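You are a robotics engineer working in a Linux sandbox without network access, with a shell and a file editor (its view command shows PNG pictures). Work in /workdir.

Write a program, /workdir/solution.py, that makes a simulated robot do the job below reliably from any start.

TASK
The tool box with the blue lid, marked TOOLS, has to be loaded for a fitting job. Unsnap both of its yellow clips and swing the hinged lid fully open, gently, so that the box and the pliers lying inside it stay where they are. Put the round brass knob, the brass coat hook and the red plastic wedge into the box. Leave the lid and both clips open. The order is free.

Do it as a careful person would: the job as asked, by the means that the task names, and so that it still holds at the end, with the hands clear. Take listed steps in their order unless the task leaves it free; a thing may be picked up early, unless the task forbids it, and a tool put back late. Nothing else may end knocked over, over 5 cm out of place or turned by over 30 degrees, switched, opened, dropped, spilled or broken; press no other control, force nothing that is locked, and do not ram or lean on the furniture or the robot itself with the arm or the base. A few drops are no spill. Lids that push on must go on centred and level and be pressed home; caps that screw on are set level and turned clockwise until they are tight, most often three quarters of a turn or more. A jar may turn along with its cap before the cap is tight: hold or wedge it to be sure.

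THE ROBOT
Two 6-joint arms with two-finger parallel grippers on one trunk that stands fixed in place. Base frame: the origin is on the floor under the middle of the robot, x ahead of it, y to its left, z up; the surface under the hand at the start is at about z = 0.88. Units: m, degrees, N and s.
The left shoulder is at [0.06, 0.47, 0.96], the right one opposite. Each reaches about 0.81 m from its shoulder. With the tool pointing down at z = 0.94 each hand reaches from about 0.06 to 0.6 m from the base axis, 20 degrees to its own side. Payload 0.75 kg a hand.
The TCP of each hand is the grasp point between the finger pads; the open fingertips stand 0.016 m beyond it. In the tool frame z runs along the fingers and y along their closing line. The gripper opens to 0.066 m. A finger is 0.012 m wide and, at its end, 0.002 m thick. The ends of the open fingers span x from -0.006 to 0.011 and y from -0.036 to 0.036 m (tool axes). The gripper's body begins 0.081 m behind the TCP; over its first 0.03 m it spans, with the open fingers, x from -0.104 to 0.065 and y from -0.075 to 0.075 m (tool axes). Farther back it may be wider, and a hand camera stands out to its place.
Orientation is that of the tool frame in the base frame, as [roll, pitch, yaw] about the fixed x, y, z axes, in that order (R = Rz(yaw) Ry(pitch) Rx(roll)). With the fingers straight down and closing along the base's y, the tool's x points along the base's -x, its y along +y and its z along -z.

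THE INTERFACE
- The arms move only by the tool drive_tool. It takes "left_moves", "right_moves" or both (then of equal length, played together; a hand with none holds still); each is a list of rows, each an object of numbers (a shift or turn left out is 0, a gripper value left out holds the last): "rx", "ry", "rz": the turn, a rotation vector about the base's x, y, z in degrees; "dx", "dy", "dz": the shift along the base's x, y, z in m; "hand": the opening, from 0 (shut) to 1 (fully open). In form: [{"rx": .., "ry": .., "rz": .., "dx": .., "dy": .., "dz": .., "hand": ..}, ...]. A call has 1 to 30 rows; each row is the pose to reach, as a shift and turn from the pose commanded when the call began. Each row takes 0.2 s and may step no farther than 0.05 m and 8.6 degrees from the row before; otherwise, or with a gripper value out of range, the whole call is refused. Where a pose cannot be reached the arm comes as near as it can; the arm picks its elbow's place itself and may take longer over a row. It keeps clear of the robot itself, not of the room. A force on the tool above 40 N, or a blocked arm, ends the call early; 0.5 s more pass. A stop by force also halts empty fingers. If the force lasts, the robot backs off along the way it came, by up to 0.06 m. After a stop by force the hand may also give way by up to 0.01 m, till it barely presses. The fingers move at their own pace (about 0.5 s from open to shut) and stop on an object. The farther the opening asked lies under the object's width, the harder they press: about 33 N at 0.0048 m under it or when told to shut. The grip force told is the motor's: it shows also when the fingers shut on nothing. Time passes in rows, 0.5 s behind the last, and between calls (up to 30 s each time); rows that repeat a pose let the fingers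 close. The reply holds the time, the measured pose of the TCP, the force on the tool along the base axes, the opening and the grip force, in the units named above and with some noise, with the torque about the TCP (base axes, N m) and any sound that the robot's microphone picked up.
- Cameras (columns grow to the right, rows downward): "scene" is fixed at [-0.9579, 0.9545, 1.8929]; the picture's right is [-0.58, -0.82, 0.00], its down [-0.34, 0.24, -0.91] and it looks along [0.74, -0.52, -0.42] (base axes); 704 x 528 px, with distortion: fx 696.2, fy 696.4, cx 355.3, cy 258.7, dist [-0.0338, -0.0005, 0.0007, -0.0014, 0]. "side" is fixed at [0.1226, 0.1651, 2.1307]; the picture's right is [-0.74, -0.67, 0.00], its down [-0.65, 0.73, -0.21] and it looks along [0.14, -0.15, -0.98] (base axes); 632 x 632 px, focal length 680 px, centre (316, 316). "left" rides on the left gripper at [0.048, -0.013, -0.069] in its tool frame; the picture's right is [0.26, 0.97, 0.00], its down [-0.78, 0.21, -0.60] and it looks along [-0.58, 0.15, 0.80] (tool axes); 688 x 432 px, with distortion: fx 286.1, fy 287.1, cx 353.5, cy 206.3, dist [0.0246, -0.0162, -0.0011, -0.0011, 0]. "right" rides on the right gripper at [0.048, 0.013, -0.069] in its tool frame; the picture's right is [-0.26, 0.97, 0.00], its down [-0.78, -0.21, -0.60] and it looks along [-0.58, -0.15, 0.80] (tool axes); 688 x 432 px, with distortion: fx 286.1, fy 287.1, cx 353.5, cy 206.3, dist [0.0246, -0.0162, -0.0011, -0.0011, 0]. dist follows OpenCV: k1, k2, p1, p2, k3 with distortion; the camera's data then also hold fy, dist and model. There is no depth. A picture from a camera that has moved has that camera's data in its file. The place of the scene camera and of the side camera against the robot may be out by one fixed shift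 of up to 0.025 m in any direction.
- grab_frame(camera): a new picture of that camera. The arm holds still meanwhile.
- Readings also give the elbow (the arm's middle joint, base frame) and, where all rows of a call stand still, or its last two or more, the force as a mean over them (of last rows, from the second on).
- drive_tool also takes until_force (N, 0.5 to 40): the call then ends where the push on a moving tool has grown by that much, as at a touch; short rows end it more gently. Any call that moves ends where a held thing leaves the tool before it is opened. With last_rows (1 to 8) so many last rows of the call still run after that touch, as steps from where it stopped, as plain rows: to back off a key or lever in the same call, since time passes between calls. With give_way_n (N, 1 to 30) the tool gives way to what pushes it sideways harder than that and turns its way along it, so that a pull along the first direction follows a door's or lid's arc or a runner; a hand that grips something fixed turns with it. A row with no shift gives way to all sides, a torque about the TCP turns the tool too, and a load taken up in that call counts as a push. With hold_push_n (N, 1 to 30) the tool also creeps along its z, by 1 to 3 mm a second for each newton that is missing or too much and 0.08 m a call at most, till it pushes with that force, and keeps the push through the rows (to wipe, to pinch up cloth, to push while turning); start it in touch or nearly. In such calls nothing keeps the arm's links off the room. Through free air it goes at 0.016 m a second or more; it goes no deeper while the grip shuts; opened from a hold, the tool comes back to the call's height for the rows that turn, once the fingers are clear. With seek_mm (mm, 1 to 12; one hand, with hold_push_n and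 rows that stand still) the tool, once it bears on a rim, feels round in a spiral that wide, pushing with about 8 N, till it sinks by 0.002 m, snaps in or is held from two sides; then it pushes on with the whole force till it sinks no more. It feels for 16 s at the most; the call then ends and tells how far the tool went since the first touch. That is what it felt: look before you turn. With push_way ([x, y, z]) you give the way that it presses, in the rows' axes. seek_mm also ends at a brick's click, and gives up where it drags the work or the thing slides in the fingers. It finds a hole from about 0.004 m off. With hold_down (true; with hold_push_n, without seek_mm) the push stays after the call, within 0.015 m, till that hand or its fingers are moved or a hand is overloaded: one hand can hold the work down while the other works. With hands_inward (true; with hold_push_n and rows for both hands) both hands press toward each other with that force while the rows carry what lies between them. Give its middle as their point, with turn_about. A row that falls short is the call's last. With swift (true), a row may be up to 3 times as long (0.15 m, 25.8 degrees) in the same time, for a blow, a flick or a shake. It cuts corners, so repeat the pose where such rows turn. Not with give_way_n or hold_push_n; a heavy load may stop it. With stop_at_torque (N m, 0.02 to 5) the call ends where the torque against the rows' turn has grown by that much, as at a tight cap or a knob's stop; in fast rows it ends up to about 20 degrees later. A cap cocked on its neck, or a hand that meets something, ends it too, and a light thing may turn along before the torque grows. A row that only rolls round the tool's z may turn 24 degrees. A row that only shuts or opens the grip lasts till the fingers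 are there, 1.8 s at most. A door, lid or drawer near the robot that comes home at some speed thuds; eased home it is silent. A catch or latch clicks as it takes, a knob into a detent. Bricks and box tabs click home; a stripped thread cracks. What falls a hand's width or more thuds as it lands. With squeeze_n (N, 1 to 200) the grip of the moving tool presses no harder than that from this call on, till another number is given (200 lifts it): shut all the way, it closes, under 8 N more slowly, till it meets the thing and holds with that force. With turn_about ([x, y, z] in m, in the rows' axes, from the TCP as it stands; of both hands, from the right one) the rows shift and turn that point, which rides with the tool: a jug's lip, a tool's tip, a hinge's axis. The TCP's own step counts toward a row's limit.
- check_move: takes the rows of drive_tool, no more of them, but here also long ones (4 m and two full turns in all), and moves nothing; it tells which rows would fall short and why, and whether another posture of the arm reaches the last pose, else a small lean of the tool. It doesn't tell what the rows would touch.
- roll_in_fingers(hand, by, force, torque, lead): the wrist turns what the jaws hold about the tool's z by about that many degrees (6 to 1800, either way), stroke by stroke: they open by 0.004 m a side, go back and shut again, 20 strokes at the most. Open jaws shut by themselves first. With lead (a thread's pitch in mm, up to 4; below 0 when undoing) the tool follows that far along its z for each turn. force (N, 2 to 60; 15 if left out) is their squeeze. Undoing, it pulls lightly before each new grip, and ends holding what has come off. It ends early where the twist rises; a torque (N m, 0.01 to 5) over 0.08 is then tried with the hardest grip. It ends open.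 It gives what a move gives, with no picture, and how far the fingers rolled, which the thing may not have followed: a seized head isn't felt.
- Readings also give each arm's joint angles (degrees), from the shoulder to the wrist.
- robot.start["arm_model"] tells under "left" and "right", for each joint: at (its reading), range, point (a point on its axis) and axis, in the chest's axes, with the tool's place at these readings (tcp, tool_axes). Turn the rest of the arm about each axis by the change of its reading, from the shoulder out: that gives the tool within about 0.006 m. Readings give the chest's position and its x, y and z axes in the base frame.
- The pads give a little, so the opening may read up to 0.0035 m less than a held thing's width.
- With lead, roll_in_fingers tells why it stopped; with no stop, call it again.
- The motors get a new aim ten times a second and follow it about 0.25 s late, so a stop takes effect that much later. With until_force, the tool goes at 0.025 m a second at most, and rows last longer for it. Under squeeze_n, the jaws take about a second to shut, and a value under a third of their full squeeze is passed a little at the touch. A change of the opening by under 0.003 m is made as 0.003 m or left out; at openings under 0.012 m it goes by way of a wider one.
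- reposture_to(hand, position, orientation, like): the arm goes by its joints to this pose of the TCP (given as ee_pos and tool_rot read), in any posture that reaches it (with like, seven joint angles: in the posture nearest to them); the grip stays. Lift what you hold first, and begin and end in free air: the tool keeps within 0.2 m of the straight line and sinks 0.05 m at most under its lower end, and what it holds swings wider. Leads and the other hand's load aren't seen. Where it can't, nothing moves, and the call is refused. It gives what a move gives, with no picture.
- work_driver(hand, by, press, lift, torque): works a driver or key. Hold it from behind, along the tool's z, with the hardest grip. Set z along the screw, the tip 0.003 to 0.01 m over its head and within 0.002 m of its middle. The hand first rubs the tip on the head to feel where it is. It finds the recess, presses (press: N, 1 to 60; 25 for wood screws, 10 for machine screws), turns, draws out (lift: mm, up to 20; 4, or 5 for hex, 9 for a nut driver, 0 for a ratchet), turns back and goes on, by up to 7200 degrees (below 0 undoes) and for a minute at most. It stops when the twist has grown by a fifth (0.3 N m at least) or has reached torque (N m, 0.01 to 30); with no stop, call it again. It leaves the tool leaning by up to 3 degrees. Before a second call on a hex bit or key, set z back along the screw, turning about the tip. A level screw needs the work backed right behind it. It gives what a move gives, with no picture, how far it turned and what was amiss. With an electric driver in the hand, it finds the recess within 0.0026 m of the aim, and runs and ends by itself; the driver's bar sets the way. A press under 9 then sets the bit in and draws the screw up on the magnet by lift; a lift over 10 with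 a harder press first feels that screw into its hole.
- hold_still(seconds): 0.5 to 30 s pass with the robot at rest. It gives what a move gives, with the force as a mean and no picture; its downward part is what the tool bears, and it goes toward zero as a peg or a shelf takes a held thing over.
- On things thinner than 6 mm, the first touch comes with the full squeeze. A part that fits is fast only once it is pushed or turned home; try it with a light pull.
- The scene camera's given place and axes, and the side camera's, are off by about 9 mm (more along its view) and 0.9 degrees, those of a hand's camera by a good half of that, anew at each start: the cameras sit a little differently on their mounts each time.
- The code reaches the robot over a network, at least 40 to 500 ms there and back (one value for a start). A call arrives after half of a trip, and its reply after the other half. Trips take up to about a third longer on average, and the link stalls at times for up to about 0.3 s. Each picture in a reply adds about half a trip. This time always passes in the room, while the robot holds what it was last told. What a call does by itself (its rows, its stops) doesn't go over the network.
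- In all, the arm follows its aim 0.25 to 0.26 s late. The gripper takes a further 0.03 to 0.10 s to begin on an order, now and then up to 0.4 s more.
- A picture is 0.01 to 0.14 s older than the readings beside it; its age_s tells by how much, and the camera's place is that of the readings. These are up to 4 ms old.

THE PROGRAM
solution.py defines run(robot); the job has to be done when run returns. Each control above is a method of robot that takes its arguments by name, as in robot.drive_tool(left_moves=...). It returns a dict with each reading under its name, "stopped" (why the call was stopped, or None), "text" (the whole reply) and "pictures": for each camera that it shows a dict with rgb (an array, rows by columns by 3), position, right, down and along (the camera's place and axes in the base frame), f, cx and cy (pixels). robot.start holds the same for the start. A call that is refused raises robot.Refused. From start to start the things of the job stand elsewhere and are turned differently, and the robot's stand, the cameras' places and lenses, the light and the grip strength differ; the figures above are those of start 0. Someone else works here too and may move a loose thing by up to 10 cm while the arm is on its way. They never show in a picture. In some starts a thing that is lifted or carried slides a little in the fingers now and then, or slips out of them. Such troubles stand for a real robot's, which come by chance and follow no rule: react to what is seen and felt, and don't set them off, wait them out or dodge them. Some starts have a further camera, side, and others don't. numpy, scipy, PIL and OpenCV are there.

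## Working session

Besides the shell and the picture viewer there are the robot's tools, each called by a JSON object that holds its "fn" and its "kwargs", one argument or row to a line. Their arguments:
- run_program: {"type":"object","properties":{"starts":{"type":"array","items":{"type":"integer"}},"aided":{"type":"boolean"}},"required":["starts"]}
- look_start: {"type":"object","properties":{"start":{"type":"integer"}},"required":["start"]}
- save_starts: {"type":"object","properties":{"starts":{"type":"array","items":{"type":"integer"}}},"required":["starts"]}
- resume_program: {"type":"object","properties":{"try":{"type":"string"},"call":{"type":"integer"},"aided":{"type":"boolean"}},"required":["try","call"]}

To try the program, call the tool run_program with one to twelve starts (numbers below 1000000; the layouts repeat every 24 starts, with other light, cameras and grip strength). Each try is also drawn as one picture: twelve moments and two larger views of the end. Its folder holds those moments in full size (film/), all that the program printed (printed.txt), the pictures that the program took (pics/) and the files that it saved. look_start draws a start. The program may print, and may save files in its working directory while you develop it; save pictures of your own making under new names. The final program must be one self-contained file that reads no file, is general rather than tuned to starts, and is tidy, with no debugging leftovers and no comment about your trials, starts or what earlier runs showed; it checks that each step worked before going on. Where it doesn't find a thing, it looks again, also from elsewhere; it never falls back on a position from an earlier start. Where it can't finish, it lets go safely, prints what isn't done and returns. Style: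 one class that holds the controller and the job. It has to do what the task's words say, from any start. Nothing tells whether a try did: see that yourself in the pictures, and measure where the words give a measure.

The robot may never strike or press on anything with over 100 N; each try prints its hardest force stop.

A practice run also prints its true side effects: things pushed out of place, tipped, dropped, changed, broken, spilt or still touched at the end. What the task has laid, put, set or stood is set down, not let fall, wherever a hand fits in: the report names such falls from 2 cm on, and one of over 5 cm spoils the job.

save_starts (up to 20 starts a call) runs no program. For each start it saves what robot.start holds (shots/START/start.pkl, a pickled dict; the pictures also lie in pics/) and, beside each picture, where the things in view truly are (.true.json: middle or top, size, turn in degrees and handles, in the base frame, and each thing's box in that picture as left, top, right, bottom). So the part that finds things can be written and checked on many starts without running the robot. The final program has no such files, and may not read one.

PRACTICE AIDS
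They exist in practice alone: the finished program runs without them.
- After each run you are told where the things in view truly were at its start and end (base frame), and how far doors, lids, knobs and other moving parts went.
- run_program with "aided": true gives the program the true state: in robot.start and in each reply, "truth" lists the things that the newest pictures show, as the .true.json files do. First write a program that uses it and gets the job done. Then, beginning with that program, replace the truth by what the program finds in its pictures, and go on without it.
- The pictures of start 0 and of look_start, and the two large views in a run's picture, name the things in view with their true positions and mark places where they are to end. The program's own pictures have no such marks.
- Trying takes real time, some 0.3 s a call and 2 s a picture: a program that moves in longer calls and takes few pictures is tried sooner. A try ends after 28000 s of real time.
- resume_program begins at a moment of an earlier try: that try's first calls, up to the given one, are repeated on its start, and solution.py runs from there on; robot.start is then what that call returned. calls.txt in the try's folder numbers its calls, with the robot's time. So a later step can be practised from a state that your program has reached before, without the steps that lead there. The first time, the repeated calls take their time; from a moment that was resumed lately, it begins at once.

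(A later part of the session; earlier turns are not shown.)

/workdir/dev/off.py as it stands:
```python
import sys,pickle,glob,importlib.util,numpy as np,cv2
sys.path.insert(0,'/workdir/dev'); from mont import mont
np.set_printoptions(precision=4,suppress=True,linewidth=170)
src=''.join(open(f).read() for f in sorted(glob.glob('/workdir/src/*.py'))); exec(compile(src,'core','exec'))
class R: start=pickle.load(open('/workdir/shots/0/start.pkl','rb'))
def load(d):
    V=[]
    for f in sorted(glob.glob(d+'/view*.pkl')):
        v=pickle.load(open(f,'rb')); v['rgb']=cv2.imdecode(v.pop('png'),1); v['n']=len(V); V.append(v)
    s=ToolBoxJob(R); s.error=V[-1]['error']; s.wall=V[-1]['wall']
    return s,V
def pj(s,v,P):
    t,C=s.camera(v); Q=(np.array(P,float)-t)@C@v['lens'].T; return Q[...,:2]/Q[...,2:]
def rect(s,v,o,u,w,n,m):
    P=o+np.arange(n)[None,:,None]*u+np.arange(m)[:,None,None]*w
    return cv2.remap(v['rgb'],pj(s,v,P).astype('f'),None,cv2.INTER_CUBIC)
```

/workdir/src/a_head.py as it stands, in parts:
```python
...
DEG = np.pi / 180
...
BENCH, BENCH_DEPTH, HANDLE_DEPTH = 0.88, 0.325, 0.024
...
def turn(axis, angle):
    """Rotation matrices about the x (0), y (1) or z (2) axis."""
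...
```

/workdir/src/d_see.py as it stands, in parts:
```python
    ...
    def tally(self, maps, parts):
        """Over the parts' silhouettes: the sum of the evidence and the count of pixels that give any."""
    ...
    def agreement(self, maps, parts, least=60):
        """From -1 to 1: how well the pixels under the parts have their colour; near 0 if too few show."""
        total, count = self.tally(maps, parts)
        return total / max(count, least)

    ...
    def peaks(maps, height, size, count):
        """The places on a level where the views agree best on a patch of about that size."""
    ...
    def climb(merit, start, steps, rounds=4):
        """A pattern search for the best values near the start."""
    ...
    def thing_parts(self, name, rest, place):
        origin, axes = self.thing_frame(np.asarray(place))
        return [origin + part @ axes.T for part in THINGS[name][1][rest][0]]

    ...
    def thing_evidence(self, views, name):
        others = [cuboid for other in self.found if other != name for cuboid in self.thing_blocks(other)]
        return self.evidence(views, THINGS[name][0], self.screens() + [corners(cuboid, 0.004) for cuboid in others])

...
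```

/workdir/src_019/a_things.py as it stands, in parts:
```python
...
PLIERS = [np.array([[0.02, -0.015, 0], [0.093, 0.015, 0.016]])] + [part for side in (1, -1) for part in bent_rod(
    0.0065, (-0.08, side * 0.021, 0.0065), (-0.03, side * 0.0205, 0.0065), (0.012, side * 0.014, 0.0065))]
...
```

```bash
cd /workdir; cat src/b_arm.py src/c_cal.py
```

```text
class ToolBoxJob:
    """The controller and the job. A step that cannot be carried out raises RuntimeError."""

    def __init__(self, robot):
        self.robot = robot
        self.state = robot.start
        self.random = np.random.default_rng(0)
        chest = np.array(self.state["chest position"])
        self.shoulder = {hand: chest + self.state["arm_model"][hand]["point"][1] for hand in HANDS}
        self.error = {hand: np.zeros(12) for hand in HANDS}
        self.aim = {hand: self.motors(hand) for hand in HANDS}
        self.target = dict(self.aim)
        self.lean = {hand: np.zeros(6) for hand in HANDS}
        self.trim = {hand: np.zeros(6) for hand in HANDS}
        self.load = {hand: np.zeros((0, 4)) for hand in HANDS}
        self.white = {}
        self.wall = None
        self.box = None
        self.sightings = []
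        self.lid = 0.0
        self.clips = {1: 0.0, -1: 0.0}
        self.cups = []
        self.found = {}
        self.held = None

    # ---------------------------------------------------------------- kinematics

    def forward(self, hand, posture):
        """TCP, tool axes, elbow and wrist for one posture or an array of them."""
        q = np.moveaxis(posture, -1, 0)
        upper = turn(2, q[0]) @ turn(1, q[1])
        fore = upper @ turn(1, q[2] - np.pi / 2)
        axes = fore @ turn(0, q[3]) @ turn(1, q[4]) @ turn(0, q[5]) @ WRIST_TO_TOOL
        elbow = self.shoulder[hand] + upper @ UPPER_ARM
        wrist = elbow + FOREARM * fore[..., 0]
        return wrist + WRIST_TO_TCP * axes[..., 2], axes, elbow, wrist

    def inverse(self, hand, tcp, axes):
        """The postures for tool poses; for a pose out of reach the arm is left stretched."""
        x, y, z = np.moveaxis(tcp - WRIST_TO_TCP * axes[..., 2] - self.shoulder[hand], -1, 0)
        out, upper = np.hypot(x, y), np.linalg.norm(UPPER_ARM)
        span = np.hypot(out, z)
        bend = np.arccos(np.clip((upper ** 2 + span ** 2 - FOREARM ** 2) / (2 * upper * span), -1, 1))
        swing, lift = np.arctan2(y, x), np.arctan2(out, z) - bend - np.arctan2(UPPER_ARM[0], UPPER_ARM[2])
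        elbow = turn(1, lift) @ UPPER_ARM
        pitch = np.arctan2(elbow[..., 2] - z, out - elbow[..., 0])
        m = flip(turn(2, swing) @ turn(1, pitch)) @ axes @ WRIST_TO_TOOL.T
        return np.stack([swing, lift, pitch - lift + np.pi / 2, np.arctan2(m[..., 1, 0], -m[..., 2, 0]),
                         np.arccos(np.clip(m[..., 0, 0], -1, 1)), np.arctan2(m[..., 0, 1], m[..., 0, 2])], -1)

    @staticmethod
    def slack(posture):
        """How far postures keep from the joint limits and from folding the hand onto the forearm."""
        limits = np.minimum(posture - LOWEST, HIGHEST - posture).min(-1)
        return np.minimum(limits, np.maximum(140 * DEG - abs(posture[..., 5]), 90 * DEG - posture[..., 4]))

    def motors(self, hand):
        axes = Rotation.from_euler("xyz", self.state[hand + "_tool_rot"], degrees=True).as_matrix()
        return self.inverse(hand, np.array(self.state[hand + "_ee_pos"]), axes)

    def posture(self, hand):
        return self.motors(hand) + self.error[hand][:6]

    def pose(self, hand):
        return self.forward(hand, self.posture(hand))[:2]

    def width(self, hand):
        return self.state[hand + "_width"]

    # ---------------------------------------------------------------- room to move

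    def box_frame(self, box=None):
        x, y, yaw = self.box if box is None else box
        return np.array([x, y, BENCH]), turn(2, yaw)

    def lid_frame(self, angle, box=None):
        origin, axes = self.box_frame(box)
        return origin + axes @ HINGE, axes @ turn(1, angle)

    def box_blocks(self):
        """The walls, handles, clips and lid of the box."""
        place, blocks = self.box_frame(), []
        for side in (1, -1):
            clip_top = 0.13 if self.clips[side] > 75 * DEG else 0.178
            blocks += [
                block([side * (HALF_DEPTH - WALL), -HALF_LENGTH, 0], [side * HALF_DEPTH, HALF_LENGTH, HEIGHT], *place),
                block([-HALF_DEPTH, side * (HALF_LENGTH - WALL), 0], [HALF_DEPTH, side * HALF_LENGTH, HEIGHT], *place),
                block([-0.055, side * HALF_LENGTH, 0.105], [0.055, side * 0.246, 0.119], *place),
                block([FIN_FRONT, side * 0.085, 0.085], [-HALF_DEPTH, side * 0.178, clip_top], *place)]
        place = self.lid_frame(self.lid)
        return blocks + [block([-LID_RADIUS, -0.196, 0], [0, 0.196, LID_THICKNESS], *place),
                         block([-TAB_RADIUS, -0.04, TAB_STEP], [-LID_RADIUS, 0.04, LID_THICKNESS], *place)]

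    def room_blocks(self, without=None):
        """The drawer fronts, the robot's own stand and whatever is on the bench beside the box."""
        blocks = [block([self.wall, -2, 0], [2, 2, 2]), block([-0.3, -0.04, 0], [-0.08, 0.04, 2])]
        blocks += [block([-0.14, -0.09, -0.2], [0.08, 0.09, 0.02], self.shoulder[hand]) for hand in HANDS]
        for x, y in self.cups:
            blocks += [block([-0.05, -0.029, 0], [0.05, 0.029, 0.08], np.array([x, y, BENCH]), turn(2, angle * DEG))
                       for angle in (0, 60, 120)]
        return blocks + [cuboid for name in self.found if name != without for cuboid in self.thing_blocks(name)]

    def clearance(self, hand, postures, blocks, opening=FULL_OPENING, tips_down=False):
        """The least gap to the blocks and the bench in each posture; tips_down lets the tips touch the bench."""
        finger = FINGER + [0, opening / 2, 0, 0]
        spheres = np.vstack([PALM, finger, finger * [1, -1, 1, 1], self.load[hand]])
        tcp, axes, elbow, wrist = self.forward(hand, postures)
        forearm = wrist[:, None] + (elbow - wrist)[:, None] * np.linspace(0, 1, 7)[:, None]
        centres = np.concatenate([forearm, tcp[:, None] + spheres[:, :3] @ flip(axes)], axis=1)
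        radii = np.r_[np.full(7, 0.04), spheres[:, 3]]
        height = (centres[..., 2] - radii - BENCH)[:, :7 + len(PALM) if tips_down else None]
        return np.minimum((distance_to(blocks, centres) - radii).min(1), height.min(1))

    def route(self, hand, goal):
        """Postures that lead from the present one to the goal, well clear of everything."""
        blocks, start = self.room_blocks() + self.box_blocks(), self.posture(hand)
        ends = np.array([start, goal])
        end_gaps, end_slack = self.clearance(hand, ends, blocks, self.width(hand)), min(self.slack(ends).min(), 0)
        end_tcps, end_axes = self.forward(hand, ends)[:2]

        def free(a, b):
            path = np.linspace(a, b, 3 + int(abs(b - a).max() / (2 * DEG)))
            away = np.linalg.norm(self.forward(hand, path)[0][:, None] - end_tcps, axis=2)
            needed = np.minimum((end_gaps - 0.25 * abs(end_gaps) - 0.002 + 0.2 * away).min(1), 0.035)
            return (self.slack(path).min() >= end_slack - 1e-6
                    and (self.clearance(hand, path, blocks, self.width(hand)) >= needed).all())

        if free(start, goal):
            return [goal]
        shifts = grid((0, -0.04, -0.09), (0,), (0, 0.05, 0.1, 0.16, 0.22))[1:, None]
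        raised = self.inverse(hand, end_tcps + shifts, end_axes).reshape(-1, 6)
        # A load is kept over the bench, and low.
        hindmost, ceiling = (end_tcps[:, 0].min() - 0.01, end_tcps[:, 2].max()) if len(self.load[hand]) else (-9, 9)
        for spread in (15 * DEG, 30 * DEG):
            strewn = start + (goal - start) * self.random.random((250, 1)) + self.random.normal(0, spread, (250, 6))
            nodes = np.vstack([raised, REST, strewn])
            nodes = nodes[self.forward(hand, nodes)[0][:, 0] > hindmost]
            nodes = nodes[(self.slack(nodes) > 0) & (self.clearance(hand, nodes, blocks, self.width(hand)) > 0.02)]
            nodes = np.vstack([ends, nodes[:70]])
            toll = 0.15 + 5 * np.maximum(self.forward(hand, nodes)[0][:, 2] - ceiling, 0)
            cost = toll[:, None] + toll + np.linalg.norm((nodes[:, None] - nodes) * [2, 2, 2, 1, 1, 0.5], axis=2)
            checked = {}
            while True:
                before = dijkstra(cost, indices=1, return_predecessors=True)[1]
                if before[0] < 0:
                    break
                chain = [0]
                while chain[-1] != 1:
                    chain.append(before[chain[-1]])
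                for i, j in zip(chain, chain[1:]):
                    if (i, j) not in checked:
                        checked[i, j] = checked[j, i] = free(nodes[i], nodes[j])
                    if not checked[i, j]:
                        cost[i, j] = cost[j, i] = 0
                        break
                else:
                    return list(nodes[chain[1:]])
        raise RuntimeError(f"the {hand} arm has no free way")

    # ---------------------------------------------------------------- moving

    def borne(self, hand, postures):
        """The motor postures under which the arm, sagging, takes these postures."""
        reach = np.linalg.norm((self.forward(hand, postures)[3] - self.shoulder[hand])[..., :2], axis=-1)
        return postures - self.error[hand][:6] + SAG + reach[..., None] * SAG_BY_REACH

    def orders(self, hand, path):
        """Motor postures that bring the soft, sticky joints along a path, in twenty steps to each leg."""
        legs = zip([self.target[hand], *path], path)
        postures = np.vstack([self.target[hand]] + [np.linspace(a, b, 21)[1:] for a, b in legs])
        leans = [self.lean[hand]]
        for change in np.diff(postures, axis=0):
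            leans.append(np.clip(leans[-1] + change / (0.15 * DEG), -1, 1))
        self.target[hand], self.lean[hand] = postures[-1], leans[-1]
        return np.vstack([self.aim[hand], (self.borne(hand, postures) + FRICTION * leans)[1:]])

    def drive(self, paths, opening=None, step=0.035):
        """Moves one hand or both through postures."""
        orders, effort = {hand: self.orders(hand, path) for hand, path in paths.items()}, 1e-6
        for hand, motors in orders.items():
            tcp, axes = self.forward(hand, motors)[:2]
            turned = Rotation.from_matrix(axes[1:] @ flip(axes[:-1])).magnitude()
            effort = np.maximum(effort, np.max([np.linalg.norm(np.diff(tcp, axis=0), axis=1) / step, turned / (7 * DEG),
                                                abs(np.diff(motors, axis=0)).max(1) / (9 * DEG)], axis=0))
        clock = np.r_[0, np.cumsum(effort)]
        ticks = np.linspace(0, clock[-1], int(np.ceil(clock[-1])) + 1)[1:]
        grip = {} if opening is None else {"hand": float(np.clip(opening / FULL_OPENING, 0, 1))}
        for part in np.array_split(ticks, int(np.ceil(len(ticks) / 25))):
            moves = {}
            for hand, motors in orders.items():
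                rows = np.stack([np.interp(part, clock, joint) for joint in motors.T], axis=1)
                tcp, axes = self.forward(hand, np.vstack([self.aim[hand], rows]))[:2]
                values = np.c_[tcp - tcp[0], Rotation.from_matrix(axes @ axes[0].T).as_rotvec(degrees=True)][1:]
                moves[hand + "_moves"] = [dict(zip(("dx", "dy", "dz", "rx", "ry", "rz"), row), **grip)
                                          for row in values.tolist()]
                self.aim[hand] = rows[-1]
            try:
                self.state = self.robot.drive_tool(**moves)
                trouble = self.state["stopped"]
            except self.robot.Refused as refusal:
                trouble = f"refused: {refusal}"
            if trouble:
                for hand in paths:
                    self.target[hand], self.trim[hand] = self.posture(hand), np.zeros(6)
                    self.aim[hand], self.lean[hand] = self.borne(hand, self.target[hand]), np.zeros(6)
                raise RuntimeError(f"a move was {trouble}")

    def grip(self, hand, opening):
        self.drive({hand: [self.target[hand]]}, opening)
        return self.width(hand)

    def park(self, hand):
        if abs(self.target[hand] - REST).max() > 1 * DEG:
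            self.drive({hand: self.route(hand, REST)})

    def travel(self, hand, goal):
        """Moves a hand through free air, with the other one out of its way."""
        self.park(HANDS[hand == "left"])
        self.trim[hand] = np.zeros(6)
        self.drive({hand: self.route(hand, goal)})

    def settle(self, hand, tcp, axes, within=0.0015):
        """Takes up what the soft joints have left between the tool and a pose in free air."""
        goal = self.inverse(hand, tcp, axes)
        for _ in range(3):
            if np.linalg.norm(self.pose(hand)[0] - tcp) < within:
                break
            self.trim[hand] = np.clip(self.target[hand] - self.posture(hand), -2.5 * DEG, 2.5 * DEG)
            self.drive({hand: [goal + self.trim[hand]]})

    def slide(self, hand, tcp, axes, step=0.012):
        """Moves the tool along a straight line."""
        start, start_axes = self.forward(hand, self.target[hand] - self.trim[hand])[:2]
        share = np.linspace(0, 1, 7)[1:, None]
        between = Rotation.from_rotvec(share * Rotation.from_matrix(axes @ start_axes.T).as_rotvec()).as_matrix()
        path = self.inverse(hand, start + share * (tcp - start), between @ start_axes)
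        self.drive({hand: path + self.trim[hand]}, step=step)

    def back_off(self, hand):
        """Draws the tool back along itself, as far as that gains it room."""
        tcp, axes = self.pose(hand)
        path = self.inverse(hand, tcp - np.linspace(0, 0.2, 11)[:, None] * axes[:, 2], axes)
        path = path[:max(1, np.cumprod(self.slack(path) > 0).sum())]
        gaps = self.clearance(hand, path, self.room_blocks() + self.box_blocks(), self.width(hand))
        self.trim[hand] = np.zeros(6)
        self.drive({hand: path[:np.minimum(gaps, 0.025).argmax() + 1]}, step=0.015)
    # ---------------------------------------------------------------- cameras

    def view(self, hand):
        """A picture of a hand camera, freed of distortion, with the camera's nominal place on the tool."""
        picture = self.robot.grab_frame(camera=hand)["pictures"][hand]
        lens = np.array([[picture["f"], 0, picture["cx"]], [0, picture.get("fy", picture["f"]), picture["cy"]], Z])
        rgb = np.ascontiguousarray(picture["rgb"], np.uint8)
        maps = cv2.initUndistortRectifyMap(lens, np.array(picture.get("dist", [0.0] * 5)), None, lens,
                                           rgb.shape[1::-1], cv2.CV_32FC1)
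        motors = self.motors(hand)
        tcp, axes = self.forward(hand, motors)[:2]
        return {"hand": hand, "motors": motors, "lens": lens, "opening": self.width(hand),
                "rgb": cv2.remap(rgb, *maps, cv2.INTER_CUBIC, borderMode=cv2.BORDER_REPLICATE),
                "mount": (picture["position"] - tcp) @ axes,
                "mount axes": axes.T @ frame(np.array(picture["along"]), np.array(picture["right"]))}

    def camera(self, view, error=None):
        """The true place and axes of the camera that took a view."""
        error = self.error[view["hand"]] if error is None else error
        tcp, axes = self.forward(view["hand"], view["motors"] + error[:6])[:2]
        return (tcp + axes @ (view["mount"] + error[6:9]),
                axes @ Rotation.from_rotvec(error[9:]).as_matrix() @ view["mount axes"])

    @staticmethod
    def matches(views):
        """Features that two views share: the views' numbers and the two rays in camera axes."""
        sift, features, shared = cv2.SIFT_create(900, contrastThreshold=0.02), [], []
        for view in views:
            grey = cv2.cvtColor(view["rgb"], cv2.COLOR_RGB2GRAY)
            bright = cv2.medianBlur(grey, 9) > 0.35 * np.percentile(grey, 95)
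            points, looks = sift.detectAndCompute(grey, cv2.erode(bright.astype(np.uint8), np.ones((7, 7))))
            if len(points) > 20:
                pixels = np.array([(*point.pt, 1) for point in points]) - [0.25, 0.25, 0]
                features.append((unit(pixels @ np.linalg.inv(view["lens"]).T), np.sqrt(looks / looks.sum(1)[:, None])))
            else:
                features.append(None)
        for i, j in itertools.combinations([k for k, found in enumerate(features) if found], 2):
            unlike = 1 - features[i][1] @ features[j][1].T
            best, two = unlike.argmin(1), np.partition(unlike, 1, axis=1)[:, :2]
            good = (unlike.argmin(0)[best] == np.arange(len(best))) & (two[:, 0] < 0.6 * two[:, 1])
            shared.append(np.c_[np.tile([i, j], (good.sum(), 1)), features[i][0][good], features[j][0][best[good]]])
        shared = np.vstack(shared)
        return shared[:, :2].astype(int).T, shared[:, 2:].reshape(-1, 2, 3).transpose(1, 0, 2)

    def calibrate(self, views):
        """Finds each arm's errors, such that shared features' rays meet, and the drawers; tells whether it did."""
        pairs, rays = self.matches(views)
        spread = np.tile(ERROR_SPREAD, 2)

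        def meet(scaled):
            errors = dict(zip(HANDS, (scaled * spread).reshape(2, 12)))
            places, axes = map(np.array, zip(*(self.camera(view, errors[view["hand"]]) for view in views)))
            (a, b), base = apply(axes[pairs], rays), places[pairs[1]] - places[pairs[0]]
            normal = np.cross(a, b)
            miss = (normal * base).sum(1) / np.sqrt((np.cross(a, base) ** 2 + np.cross(b, base) ** 2).sum(1) + 1e-9)
            depths = [(np.cross(base, ray) * normal).sum(1) / ((normal ** 2).sum(1) + 1e-9) for ray in (b, a)]
            return miss, np.array(depths), places[pairs[0]] + depths[0][:, None] * a

        scaled = np.zeros(24)
        for tolerance in np.geomspace(3 * DEG, 0.07 * DEG, 22):
            miss, depths, points = meet(scaled)
            near = (depths.min(0) > 0.1) & (depths.max(0) < 1.0) & (points[:, 2] > BENCH - 0.1)
            weight = near / (tolerance * (1 + (miss / (2 * tolerance)) ** 2)) * 0.4
            slope = np.array([meet(scaled + 1e-4 * e)[0] - miss for e in np.eye(24)]).T / 1e-4 * weight[:, None]
            scaled -= np.linalg.solve(slope.T @ slope + np.eye(24), slope.T @ (miss * weight) + scaled)
        self.error = dict(zip(HANDS, (scaled * spread).reshape(2, 12)))
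        good = near & (abs(miss) < 3 * tolerance)
        self.wall = np.median(points[good & (points[:, 2] > BENCH + 0.02), 0]) - HANDLE_DEPTH
        return good.sum() > 400

    def survey(self, scatter):
        """Looks round with both hands, from postures that stray from the usual ones by up to that angle."""
        views = [self.view(hand) for hand in HANDS]
        for posture in SURVEY + self.random.uniform(-scatter, scatter, SURVEY.shape):
            self.drive({hand: [posture * MIRROR[hand]] for hand in HANDS}, FULL_OPENING)
            views += [self.view(hand) for hand in HANDS]
        self.drive({hand: [REST] for hand in HANDS})
        return views

    def look(self, target, way, distance, hands=None):
        """A view of a point, along about that way and from that far or somewhat more; None if no arm gets one."""
        for hand in hands or sorted(HANDS, key=lambda hand: abs(self.shoulder[hand][1] - target[1])):
            ways, far = unit(unit(way) + self.random.normal(0, 0.25, (2000, 3))), self.random.uniform(0, 0.14, 2000)
            axes = frame(ways, self.random.normal(size=(2000, 3)))
            tcps = target - (distance + far)[:, None] * (axes @ [-0.15, 0, 1])
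            postures, eyes = self.inverse(hand, tcps, axes), tcps + axes @ [0.048, 0, -0.069]
            sight = eyes[:, None] + (target - eyes)[:, None] * np.linspace(0, 0.88, 24)[:, None]
            effort = np.linalg.norm(postures - self.posture(hand), axis=1)
            cost = 3 * np.arccos(ways @ unit(way)) + 15 * far + 0.4 * effort
            usable = np.flatnonzero(self.slack(postures) > 4 * DEG)
            usable = usable[self.clearance(hand, postures[usable], self.room_blocks() + self.box_blocks()) > 0.03]
            usable = usable[distance_to(self.box_blocks(), sight[usable]).min(1) > 0.01]
            if len(usable):
                self.travel(hand, postures[usable[cost[usable].argmin()]])
                return self.view(hand)
        return None
```

```bash
cd /workdir; cat src/e_plan.py src/f_job.py src/g_run.py; cat dev/p1.py
```

```text
    # ---------------------------------------------------------------- planning

    def strain(self, hand, name, tcps, tools, opening):
        """The price of paths, on which a thing is handled, for coming near the joint limits or anything else."""
        paths, blocks = self.inverse(hand, tcps, tools), self.room_blocks(without=name) + self.box_blocks()
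        cost = price((8 * DEG - self.slack(paths).min(1)) / (6.5 * DEG), abs(np.diff(paths, axis=1)).max((1, 2)))
        usable = cost < BARRED + 4
        gap = self.clearance(hand, paths[usable].reshape(-1, 6), blocks, opening, tips_down=True)
        cost[usable] += price((0.022 - gap.reshape(-1, paths.shape[1]).min(1)) / 0.016)
        return cost + 3 * BARRED * ~usable

    def holds(self, hand, name, place=None, press=False):
        """The ways to grasp a thing, or to press on it, the cheapest first; TCP and tool axes are in its frame."""
        rest, place = self.found[name][0], self.found[name][1] if place is None else place
        x, y, height, tips, width, is_round, top = THINGS[name][1][rest][1]
        if press:
            height, tips, width = top, top, 0.0
        spin, tilt = DEG * grid(range(0, 360, 20 if is_round or press else 180), range(-50, 51, 5)).T
        tools = turn(2, spin) @ turn(1, tilt) @ DOWN
        depth = (height - tips - 0.006 * abs(np.sin(tilt))) / np.cos(tilt)
        tcps = [x, y, height] + (depth - TIP)[:, None] * tools[..., 2]
        origin, axes = self.thing_frame(place)
        points = origin + (tcps[:, None] - tools[:, None, :, 2] * [[0], [APPROACH]]) @ axes.T
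        cost = self.strain(hand, name, points, (axes @ tools)[:, None], 0 if press else FULL_OPENING) + 0.3 * abs(tilt)
        loads = (self.bulk(name) - tcps[:, None]) @ tools
        return [{"price": cost[i], "hand": hand, "tilt": tilt[i], "tcp": tcps[i], "axes": tools[i], "width": width,
                 "load": loads[i]} for i in np.argsort(cost) if cost[i] < BARRED]

    def landing(self, name, holds):
        """The best of the holds for setting a thing down on a free spot in the box, with the way up from there."""
        if not holds:
            return {"price": 9 * BARRED}
        hand, width, (origin, axes) = holds[0]["hand"], holds[0]["width"], self.box_frame()
        blocks, middle = self.room_blocks(without=name) + self.box_blocks(), self.bulk(name)[:, 2].mean()
        prices, tilts, loads = (np.array([hold[key] for hold in holds]) for key in ("price", "tilt", "load"))
        # What is sought: the palm's place in the box, the tool's turn, and its lean on the way up.
        lowest = np.array([-0.025, -0.14, -2 * np.pi, -25 * DEG, -20 * DEG, 0])
        highest = np.array([0.025, 0.14, 2 * np.pi, 25 * DEG, 20 * DEG, 40 * DEG])

        def rate(chosen, values):
            x, y, yaw, pitch, roll, lean = values.T
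            tool = turn(2, yaw) @ turn(0, roll) @ turn(1, tilts[chosen] + pitch) @ DOWN
            heights = (loads[chosen] @ flip(tool))[..., 2]
            tips = tool[:, 2] @ grid((-0.006, 0.006), (-width / 2, width / 2), (TIP,)).T
            hang = np.minimum(heights.min(1), tips.min(1))
            tcp = origin + np.c_[x, y, WALL + 0.002 - hang] @ axes.T + tool @ [0.02, 0, 0.11] * [1, 1, 0]
            rise = np.linspace(0, HEIGHT + 0.03, 5)[:, None]
            tcps = tcp[:, None] + rise * (tool[..., 2] / tool[:, 2:, 2])[:, None]
            leaning = unit(np.cross(Z, self.shoulder[hand] - tcp)) * lean[:, None]
            leaning = leaning[:, None] * [[0], [0], [0], [0.5], [1]]
            tools = Rotation.from_rotvec(leaning.reshape(-1, 3)).as_matrix().reshape(-1, 5, 3, 3) @ tool[:, None]
            cost = prices[chosen] + self.strain(hand, name, tcps, tools, width + 2 * RELEASE)
            usable = cost < 3 * BARRED
            points = tcps[usable, :, None] + loads[chosen][usable, None] @ flip(tools[usable])
            points[:, 0, :, 2] = BENCH + 2 * WALL
            cost[usable] += price((0.015 - distance_to(blocks, points).min((1, 2))) / 0.014)
            drop = heights.mean(1) - hang - middle
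            return cost + price(drop / 0.016, pitch ** 2 / 0.3, roll ** 2 / 0.2, lean / 2), tcps, tools

        odds = np.exp(prices.min() - prices)
        chosen = self.random.choice(len(holds), 5000, p=odds / odds.sum())
        values = self.random.uniform(lowest, highest, (5000, 6))
        for spread in np.geomspace(0.15, 0.01, 10):
            ranked = np.argsort(rate(chosen, values)[0])
            kinds = np.round(values[ranked, 2] % (2 * np.pi) / 0.3) + 100 * np.round(values[ranked, 1] / 0.1)
            best = ranked[np.sort(np.unique(kinds, return_index=True)[1])][:int(160 * spread) + 1]
            copies = np.tile(best, 700 // len(best))
            varied = np.arange(len(copies)) >= len(best)
            noise = self.random.normal(0, spread, (len(copies), 6)) * [0.06, 0.12, 2, 1.3, 1, 1.4]
            chosen, values = chosen[copies], np.clip(values[copies] + varied[:, None] * noise, lowest, highest)
            swap = varied & (self.random.random(len(chosen)) < 0.4)
            wanted = tilts[chosen[swap]] + self.random.normal(0, 2 * spread, swap.sum())
            chosen[swap] = (prices + 20 * abs(tilts - wanted[:, None])).argmin(1)
        cost, tcps, tools = rate(chosen, values)
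        best = cost.argmin()
        return {"price": cost[best], "hold": holds[chosen[best]], "tcps": tcps[best], "axes": tools[best]}

    def shifts(self, name, handover):
        """Sweeps (x, y, yaw) of a thing to spots round it or round the handover spot that are free and safe."""
        place = self.found[name][1]
        ends = np.vstack([self.random.normal(place, [0.08, 0.08, 50 * DEG], (150, 3)),
                          self.random.normal([*handover, place[2]], [0.012, 0.04, 70 * DEG], (200, 3))])
        ends[:, 0], ends[::4, 2] = np.maximum(ends[:, 0], handover[0]), place[2]
        sweeps = np.linspace(np.broadcast_to(place, ends.shape), ends, 7, axis=1)
        points = (sweeps * [1, 1, 0] + Z * BENCH)[:, :, None] + self.bulk(name) @ flip(turn(2, sweeps[..., 2]))
        gaps = distance_to(self.room_blocks(without=name) + self.box_blocks(), points).min(2)
        on_bench = abs(ends[:, 1] - self.box[1]) <= max(abs(place[1] - self.box[1]), 0.45)
        return sweeps[on_bench & (gaps.min(1) >= min(gaps[0, 0] - 0.001, 0.008)) & (gaps[:, -1] > 0.015)]

    def shifting(self, name):
        """The best way to bring a thing to a handier place on the bench, carried or drawn by the fingertips."""
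        place = self.found[name][1]
        # Both hands reach the handover spot, beside the box and as near the bench's edge as a thing may be set.
        handover = np.array([self.wall - BENCH_DEPTH + 0.045, self.box[1] + np.copysign(0.29, place[1] - self.box[1])])
        sweeps, moves = self.shifts(name, handover), {}
        origins, axes = sweeps * [1, 1, 0] + Z * BENCH, turn(2, sweeps[..., 2])
        length, spun = np.linalg.norm((sweeps[:, -1] - place)[:, :2], axis=1), sweeps[:, -1, 2] != place[2]
        for hand, press in itertools.product(HANDS, (False, True)):
            for hold in self.holds(hand, name, press=press)[:12]:
                tcps, tools = origins + axes @ hold["tcp"], (axes @ hold["axes"])[:, [*range(7), -1]]
                tcps = np.concatenate([tcps, tcps[:, -1:] - APPROACH * tools[:, -1:, :, 2]], axis=1)
                cost = hold["price"] + self.strain(hand, name, tcps, tools, hold["width"] + 2 * RELEASE) + 4 * length
                for i, *move in zip(itertools.count(), cost + press * (2 + BARRED * spun), tcps, tools):
                    if move[0] < moves.get(i, {"price": BARRED})["price"]:
                        moves[i] = dict(zip(("price", "tcps", "axes"), move), hold=hold, end=sweeps[i, -1])
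        # A move that only brings the thing nearer to the handover spot is the last resort.
        plans = [dict(move, price=BARRED / 2 + move["price"] + 50 * np.linalg.norm(move["end"][:2] - handover))
                 for move in moves.values()]
        for taker in HANDS:
            onward = [(move, holds) for move in moves.values() if (holds := self.holds(taker, name, move["end"]))]
            onward.sort(key=lambda pair: pair[0]["price"] + 3 * pair[1][0]["price"])
            for move, holds in onward[:2]:
                plans.append(dict(move, price=move["price"] + self.landing(name, holds)["price"]))
        return min(plans, key=lambda plan: plan["price"], default={"price": 9 * BARRED})

    # ---------------------------------------------------------------- the box

    def inspect_clip(self, hand, side):
        """Looks at a clip, notes its angle and corrects the place of the box."""
        for distance in (0.15, 0.15, 0.25):
            origin, axes = self.box_frame()
            view = self.look(origin + axes @ [-0.135, side * 0.11, 0.145], axes @ [0.7, 0, -1], distance, [hand])
            if view and self.find_box([view], side):
                return
        raise RuntimeError("a clip could not be seen")

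    def open_clip(self, side):
        """Takes a clip by its fin and turns it until its bar is off the lid."""
        hand = "left" if side > 0 else "right"
        self.inspect_clip(hand, side)
        for _ in range(3):
            if self.clips[side] > CLIP_OPEN - 10 * DEG:
                return
            origin, axes = self.box_frame()
            tcp, back = origin + axes @ [FIN_FRONT - 0.006, side * CLIP_PIVOT[1], CLIP_PIVOT[2]], -axes[:, 0]
            start = self.clips[side] if self.clips[side] > 8 * DEG else 0
            tools = axes @ turn(0, -side * np.linspace(start, CLIP_OPEN + 10 * DEG, 11)) @ frame(X, Z)
            self.travel(hand, self.inverse(hand, tcp + APPROACH * back, tools[0]))
            self.grip(hand, 0.035)
            for gap in (APPROACH, 0.012):
                self.slide(hand, tcp + gap * back, tools[0])
                self.settle(hand, tcp + gap * back, tools[0])
            for _ in range(3):
                self.slide(hand, tcp, tools[0])
                width = self.grip(hand, 0)
                if 0.002 < width < 0.011:
                    self.drive({hand: self.inverse(hand, tcp, tools[1:]) + self.trim[hand]})
                    self.clips[side], tools = CLIP_OPEN, tools[::-1]
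                    break
                self.grip(hand, 0.035)
                tcp = tcp + 0.006 * (back if width > 0.01 else -back)
            self.grip(hand, 0.035)
            self.slide(hand, tcp + 0.06 * back, tools[0])
            self.grip(hand, FULL_OPENING)
            self.inspect_clip(hand, side)
        if self.clips[side] <= CLIP_OPEN - 10 * DEG:
            raise RuntimeError(f"the {hand} clip did not open")

    def inspect_lid(self, hand):
        for distance in (0.2, 0.2, 0.3):
            origin, axes = self.box_frame()
            view = self.look(origin + axes @ [0, 0, 0.24], axes @ [1, 0, -0.5], distance, [hand])
            maps = self.evidence([view] if view else [], "blue")
            angle = self.best_angle(maps, self.lid_parts)
            if self.agreement(maps, self.lid_parts(angle), 5000) > 0.6:
                self.lid = angle
                return
        raise RuntimeError("the lid could not be seen")

    def lifting_pose(self, angle, tool, gap=None):
        """The TCP with which the upper fingertip bears under the lid's tab; a gap keeps it off the tab."""
        radius = 0.2165 + 0.006 * np.clip((angle / DEG - 55) / 20, 0, 1)
        depth = min(TAB_STEP, LID_OPENING * np.cos(angle)) if gap is None else -gap
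        origin, axes = self.lid_frame(angle)
        return origin + axes @ [-radius, 0, depth] - TIP * tool[:, 2] - (LID_OPENING / 2 + 0.001) * Z

    def open_lid(self):
        """Raises the lid on a fingertip and eases it back against its stop, or the drawers if they come first."""
        self.box = np.mean(self.sightings, axis=0)
        hand, (hinge, axes) = "left" if self.box[1] > 0 else "right", self.lid_frame(0)
        room = np.arcsin(np.clip((self.wall - hinge[0] - LID_THICKNESS) / TAB_RADIUS, -1, 1))
        top = min(LID_OPEN + 1.5 * DEG, 91.2 * DEG + room)
        if self.lid:
            self.inspect_lid(hand)
        start = min(self.lid, top - 12 * DEG) if self.lid > 6 * DEG else 0
        tool, back = axes @ frame(X, Y if hand == "left" else -Y), -axes[:, 0]
        tcp = self.lifting_pose(start, tool, gap=0.005)
        self.travel(hand, self.inverse(hand, tcp + APPROACH * back, tool))
        self.grip(hand, LID_OPENING)
        for gap in (APPROACH, 0):
            self.slide(hand, tcp + gap * back, tool)
            self.settle(hand, tcp + gap * back, tool)
        angles = np.r_[np.arange(start + 5 * DEG, top - 12 * DEG, 6 * DEG), top - 10 * DEG]
        self.trim[hand], self.lid = np.zeros(6), top
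        self.drive({hand: [self.inverse(hand, self.lifting_pose(angle, tool), tool) for angle in angles]}, step=0.012)
        with contextlib.suppress(RuntimeError):
            self.slide(hand, self.lifting_pose(top, tool), tool, step=0.004)
        self.slide(hand, self.pose(hand)[0] + 0.06 * back + 0.005 * Z, tool)
        self.grip(hand, FULL_OPENING)
        self.inspect_lid(hand)
        if self.lid < top - 10 * DEG:
            raise RuntimeError("the lid is not fully open")

    # ---------------------------------------------------------------- the things

    def hold_pose(self, name, hold, back=0.0):
        origin, axes = self.thing_frame(self.found[name][1])
        return origin + axes @ (hold["tcp"] - back * hold["axes"][:, 2]), axes @ hold["axes"]

    def take(self, name, hold):
        """Comes down on a thing, watching it, and grasps it or presses on it."""
        hand = hold["hand"]
        self.travel(hand, self.inverse(hand, *self.hold_pose(name, hold, APPROACH)))
        for back in (APPROACH, 0.018):
            self.slide(hand, *self.hold_pose(name, hold, back))
            self.settle(hand, *self.hold_pose(name, hold, back))
            if not self.track(hand, name):
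                raise RuntimeError(f"the {name} is no longer where it was")
            if not hold["width"]:
                self.grip(hand, 0)
                self.slide(hand, *self.hold_pose(name, hold), step=0.008)
                return
        self.slide(hand, *self.hold_pose(name, hold), step=0.006)
        if abs(self.grip(hand, 0) - hold["width"]) > 0.006:
            raise RuntimeError(f"the {name} was not grasped well")
        self.held = name, hold
        self.load[hand] = np.c_[hold["load"], np.full(len(hold["load"]), 0.001)]

    def check_grasp(self):
        name, hold = self.held
        if self.width(hold["hand"]) < 0.003:
            raise RuntimeError(f"the {name} slipped from the fingers")

    def release(self, name, hold):
        """Opens the fingers just enough, and notes where the thing then lies."""
        hand = hold["hand"]
        tcp, tool = self.pose(hand)
        axes = tool @ hold["axes"].T
        place = np.r_[(tcp - axes @ hold["tcp"])[:2], np.arctan2(axes[1, 0], axes[0, 0])]
        self.found[name] = self.found[name][0], place
        self.held, self.load[hand] = None, np.zeros((0, 4))
        self.grip(hand, self.width(hand) + 2 * RELEASE)

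    def shift(self, name, plan):
        """Moves a thing over the bench, just clear of it or drawn along under the fingertips."""
        hold, hand = plan["hold"], plan["hold"]["hand"]
        self.take(name, hold)
        tcps = plan["tcps"] + self.hold_pose(name, hold)[0] - plan["tcps"][0] + Z * (0.012 if hold["width"] else -0.006)
        self.drive({hand: self.inverse(hand, tcps, plan["axes"])[:-1] + self.trim[hand]}, step=0.01)
        if hold["width"]:
            self.slide(hand, tcps[-2] - 0.011 * Z, plan["axes"][-1], step=0.005)
        self.release(name, hold)
        self.slide(hand, plan["tcps"][-1], plan["axes"][-1])
        self.grip(hand, FULL_OPENING)

    def put_in(self, name, plan):
        """Carries a thing into the box and sets it down; tells whether it is then seen to lie there."""
        hold, hand, tcps, tools = plan["hold"], plan["hold"]["hand"], plan["tcps"], plan["axes"]
        path = self.inverse(hand, tcps, tools)
        self.take(name, hold)
        self.slide(hand, *self.hold_pose(name, hold, APPROACH))
        self.check_grasp()
        self.travel(hand, path[-1])
        self.settle(hand, tcps[-1], tools[-1], within=0.003)
        self.check_grasp()
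        self.drive({hand: path[-2:0:-1] + self.trim[hand]}, step=0.015)
        near = tcps[0] + 0.3 * (tcps[1] - tcps[0])
        self.slide(hand, near, tools[0])
        with contextlib.suppress(RuntimeError):
            self.settle(hand, near, tools[0], within=0.003)
            self.slide(hand, tcps[0], tools[0], step=0.005)
        if self.pose(hand)[0][2] > near[2]:
            raise RuntimeError(f"the {name} could not be lowered onto the floor of the box")
        self.release(name, hold)
        self.drive({hand: path[1:] + self.trim[hand]}, step=0.015)
        self.grip(hand, FULL_OPENING)
        return self.track(hand, name)

    def let_go(self):
        """After a failed step: sets down what is still held, where it was taken, and gets the hands clear."""
        if self.held:
            name, hold = self.held
            hand = hold["hand"]
            if self.width(hand) > 0.003:
                self.back_off(hand)
                self.travel(hand, self.inverse(hand, *self.hold_pose(name, hold, APPROACH)))
                self.slide(hand, *self.hold_pose(name, hold, 0.002), step=0.008)
            self.release(name, hold)
        for hand in HANDS:
            if abs(self.target[hand] - REST).max() > 1 * DEG:
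                self.grip(hand, self.width(hand) + 2 * RELEASE)
                self.back_off(hand)
                self.grip(hand, FULL_OPENING)

    def stow(self, name):
        """Gets a thing into the box; one that lies awkwardly is first shifted on the bench."""
        shifts = 0
        for _ in range(9):
            self.locate(name)
            if self.in_box(self.found[name][1]):
                return
            plans = [self.landing(name, self.holds(hand, name)) for hand in 2 * HANDS]
            plan = min(plans, key=lambda plan: plan["price"])
            detour = self.shifting(name) if plan["price"] > HANDY and shifts < 4 else plan
            try:
                if detour["price"] < min(plan["price"] - 0.5, BARRED):
                    shifts += 1
                    self.shift(name, detour)
                elif plan["price"] < BARRED and self.put_in(name, plan):
                    return
            except RuntimeError as trouble:
                print(f"Trying again, as {trouble}.")
                self.let_go()
        raise RuntimeError(f"the {name} could not be set down in it")

    # ---------------------------------------------------------------- the job

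    def get_bearings(self):
        """Calibrates the arms, and finds the box and what stands and lies round it."""
        for scatter in (0, 3 * DEG, 3 * DEG):
            views = self.survey(scatter)
            if self.calibrate(views):
                self.balance(views)
                if self.find_box(views):
                    break
        else:
            raise RuntimeError("the tool box was not found")
        self.find_cups(views)
        for name in LOAD:
            if name not in self.found:
                self.attempt(f"the {name}", self.locate, name,
                             self.peaks(self.thing_evidence(views, name), BENCH + 0.008, 0.04, 3))

    def attempt(self, what, step, *arguments):
        """Tries a step up to three times, getting the hands clear after each failure; tells whether it worked."""
        for failures in range(4):
            try:
                if failures or self.held:
                    self.let_go()
                if failures < 3:
                    step(*arguments)
                    return True
            except Exception as trouble:
                print(f"Trouble with {what}: {trouble}.")
        return False

    def run(self):
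        undone = ["the left clip", "the right clip", "the lid", *(f"the {name}" for name in LOAD)]

        def do(what, step, *arguments):
            if self.attempt(what, step, *arguments):
                undone.remove(what)
            return what not in undone

        if (self.attempt("the first look", self.get_bearings)
                and do("the left clip", self.open_clip, 1) and do("the right clip", self.open_clip, -1)
                and do("the lid", self.open_lid) and self.attempt("the pliers", self.locate, "pliers", [self.box[:2]])):
            # What lies on the side that the box stands away from goes first, while there is a choice of spots.
            sides = {name: (place[1] - self.box[1]) * self.box[1] for name, (_, place) in self.found.items()}
            for name in sorted(LOAD, key=lambda name: sides.get(name, 1) > 0):
                do(f"the {name}", self.stow, name)
        for hand in HANDS:
            self.attempt(f"the {hand} arm", self.park, hand)
        print(f"Not done: {', '.join(undone)}." if undone else "The box is open and loaded.")



def run(robot):
    ToolBoxJob(robot).run()
from off import *
import time
DS=['runs/009_start4','runs/010_start8','runs/010_start10','runs/011_start20','runs/011_start34','runs/011_start37']
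NM={'wedge':'levelling wedge','coat hook':'coat hook','knob':'cabinet knob'}
def tp(T,n): return np.r_[T[n]['centre'][:2],(T[n]['yaw']+90*(n=='tool box'))*DEG]
def df(a,b): d=np.array(a)-b; return np.r_[d[:2]*1000,(d[2]/DEG+180)%360-180].round(1)
if __name__=='__main__':
  for d in DS:
    s,V=load(d); S=V[:20]; T=V[19]['truth']; t=time.time(); s.balance(S); ok=s.find_box(S); print(d,s.white,ok,np.round(s.report,2),df(s.box,tp(T,'tool box')),round(time.time()-t,1))
    t=time.time(); s.find_cups(S); print(' cups',[(c-T[n]['centre'][:2]).round(3) for c,n in zip(s.cups,('parts cup','screw cup'))],round(time.time()-t,1))
    for col in('red','brass'):
        t=time.time(); M=s.evidence(S,col,s.screens())
        for spot in s.peaks(M,BENCH+0.008,0.04,5):
            m=[x for x in M if s.tally([x],[KNOB[1]+[*spot,BENCH]])[1]>10]
            print('  ',col,spot,len(m),end=' ')
            for n in THINGS:
                if THINGS[n][0]==col:
                    F=s.fit_thing(m,n,spot); v,r,p=max(F,key=lambda f:f[0]); print(n,[int(f[0]) for f in F],round(s.agreement(m,s.thing_parts(n,r,p)),2),df(p,tp(T,NM[n])),end=' ')
            print(round(time.time()-t,1))
```

```bash
cd /workdir; ls runs | tr '\n' ' '; cat > dev/r5.py <<'E'
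from p1 import *
# refit the pliers in the view that found them
for d in sorted(glob.glob('runs/01[5789]_*')+glob.glob('runs/020_*'))[int(sys.argv[1])::2]:
    try: s,V=load(d)
    except Exception as e: continue
    for i,v in enumerate(V[:-1]):
        w=V[i+1]
        if v['tag']=='locate' and 'pliers' not in v['found'] and 'pliers' in w['found']:
            s.box=v['box']; s.lid=v['lid']; s.clips=v['clips']; s.cups=v['cups']; s.found=dict(v['found']); s.white=v['white']
            maps=s.thing_evidence([v],'pliers'); spot=s.peaks(maps,BENCH+0.008,0.04,3)[0]
            parts=PLIERS; middle=np.mean([p.mean(0) for p in parts],axis=0)
            merit=lambda pl: s.tally(maps,s.thing_parts('pliers',0,pl))[0]
            rough=[s.climb(merit,(*(spot-(turn(2,yaw)@middle)[:2]),yaw),[0.01,0.01,12*DEG],2) for yaw in np.arange(0,360,24)*DEG]
            fine=[s.climb(merit,r[0],[0.002,0.002,3*DEG],3) for r in rough]
            rel=lambda p: (round((p[2]-s.box[2])/DEG+180)%360-180)
            a=max([f for f in fine if rel(f[0])<0],key=lambda f:f[1]); b=max([f for f in fine if rel(f[0])>=0],key=lambda f:f[1])
            print(d[5:],'was',rel(w['found']['pliers'][1]),'| right',rel(a[0]),int(a[1]),round(s.agreement(maps,s.thing_parts('pliers',0,a[0])),2),(a[0]-s.box)[:2].round(3),'| flipped',rel(b[0]),int(b[1]),(b[0]-s.box)[:2].round(3),flush=True)
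            break
E
cat dev/two.sh; (OMP_NUM_THREADS=1 python3 dev/r5.py 0 > /tmp/a.txt & OMP_NUM_THREADS=1 python3 dev/r5.py 1 > /tmp/b.txt; wait); cat /tmp/a.txt /tmp/b.txt
```

```text
003_start1 004_start1 004_start4 005_start4 006_start4 007_start4 008_start10 009_start4 010_start10 010_start8 011_start20 011_start34 011_start37 012_start1 012_start4 013_start1 013_start4 014_start1 014_start4 015_start10 015_start13 015_start2 015_start5 016_start1 017_start0 017_start12 017_start16 017_start17 017_start19 017_start3 017_start7 017_start9 018_start24 018_start26 018_start30 018_start35 018_start38 018_start39 018_start40 018_start43 019_start42 019_start45 019_start46 019_start47 020_start1000 020_start123456 020_start2003 020_start31337 020_start4242 020_start500015 020_start77 020_start999998 #!/bin/bash
# two.sh 'cmdA' 'cmdB'
export OMP_NUM_THREADS=1
timeout 570 bash -c "$1" > /tmp/a.txt 2>&1 &
timeout 570 bash -c "$2" > /tmp/b.txt 2>&1; wait; cat /tmp/a.txt /tmp/b.txt
015_start10 was -91 | right -91 4179 0.86 [-0.003  0.002] | flipped 83 2863 [0.001 0.073]
015_start2 was -89 | right -89 3766 0.89 [0.004 0.   ] | flipped 86 2849 [0.008 0.071]
017_start0 was -91 | right -91 7138 0.95 [ 0.001 -0.001] | flipped 96 4662 [-0.004  0.069]
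017_start16 was -90 | right -90 3930 0.88 [0.003 0.002] | flipped 85 2854 [0.005 0.073]
017_start19 was -89 | right -89 3842 0.88 [0.003 0.001] | flipped 95 2562 [-0.002  0.07 ]
017_start7 was -91 | right -92 6320 0.94 [ 0.001 -0.003] | flipped 96 4180 [-0.001  0.067]
018_start24 was -88 | right -90 7038 0.96 [0.001 0.001] | flipped 96 4581 [-0.003  0.072]
018_start30 was -91 | right -89 4614 0.89 [0.    0.001] | flipped 86 3548 [0.004 0.072]
018_start38 was -88 | right -89 3774 0.87 [ 0.002 -0.001] | flipped 85 2674 [0.005 0.07 ]
018_start40 was -89 | right -90 4718 0.9 [-0.002  0.002] | flipped 91 -193 [0.035 0.072]
019_start42 was -89 | right -88 4380 0.88 [ 0.002 -0.001] | flipped 86 3091 [0.004 0.069]
019_start46 was -90 | right -90 7352 0.94 [-0.001 -0.001] | flipped 84 4723 [0.003 0.07 ]
020_start1000 was -89 | right -89 4173 0.87 [0.002 0.002] | flipped 95 2893 [-0.003  0.073]
020_start2003 was -90 | right -90 4286 0.86 [0.002 0.001] | flipped 90 -294 [0.041 0.071]
020_start4242 was -89 | right -90 2194 0.83 [0.003 0.   ] | flipped 84 1416 [0.007 0.071]
020_start77 was -90 | right -90 4482 0.86 [0.002 0.001] | flipped 96 3066 [-0.002  0.071]
015_start13 was -88 | right -88 6729 0.94 [ 0.006 -0.001] | flipped 92 -93 [0.041 0.067]
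015_start5 was -91 | right -90 2857 0.88 [0.004 0.002] | flipped 95 1859 [0.001 0.072]
017_start12 was -90 | right -88 3951 0.87 [ 0.007 -0.002] | flipped 87 2687 [0.009 0.069]
017_start17 was -89 | right -89 3887 0.89 [0.004 0.002] | flipped 84 2870 [0.007 0.071]
017_start3 was -90 | right -90 6119 0.96 [ 0.004 -0.005] | flipped 89 3823 [0.005 0.069]
017_start9 was -88 | right -89 3499 0.9 [ 0.005 -0.004] | flipped 89 2629 [0.004 0.088]
018_start26 was -89 | right -89 4634 0.89 [ 0.003 -0.001] | flipped 89 3415 [0.004 0.07 ]
018_start35 was -91 | right -89 4283 0.86 [ 0.003 -0.001] | flipped 90 3070 [0.002 0.072]
018_start39 was -88 | right -88 7113 0.91 [ 0.006 -0.003] | flipped 95 4811 [-0.001  0.067]
018_start43 was -88 | right -91 2484 0.87 [0.002 0.001] | flipped 95 1682 [-0.002  0.072]
019_start45 was -88 | right -88 7355 0.95 [ 0.002 -0.   ] | flipped 95 4924 [-0.004  0.069]
019_start47 was -91 | right -91 7438 0.96 [ 0.001 -0.002] | flipped 95 4935 [-0.003  0.068]
020_start123456 was -91 | right -91 6913 0.95 [ 0.002 -0.005] | flipped 94 4868 [-0.003  0.076]
020_start31337 was -88 | right -89 4389 0.85 [0.002 0.   ] | flipped 84 2757 [0.005 0.073]
020_start500015 was 95 | right -92 7347 0.95 [ 0.001 -0.004] | flipped 94 5556 [-0.003  0.074]
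020_start999998 was -89 | right -89 5082 0.88 [ 0.001 -0.001] | flipped 97 3698 [-0.003  0.071]
```

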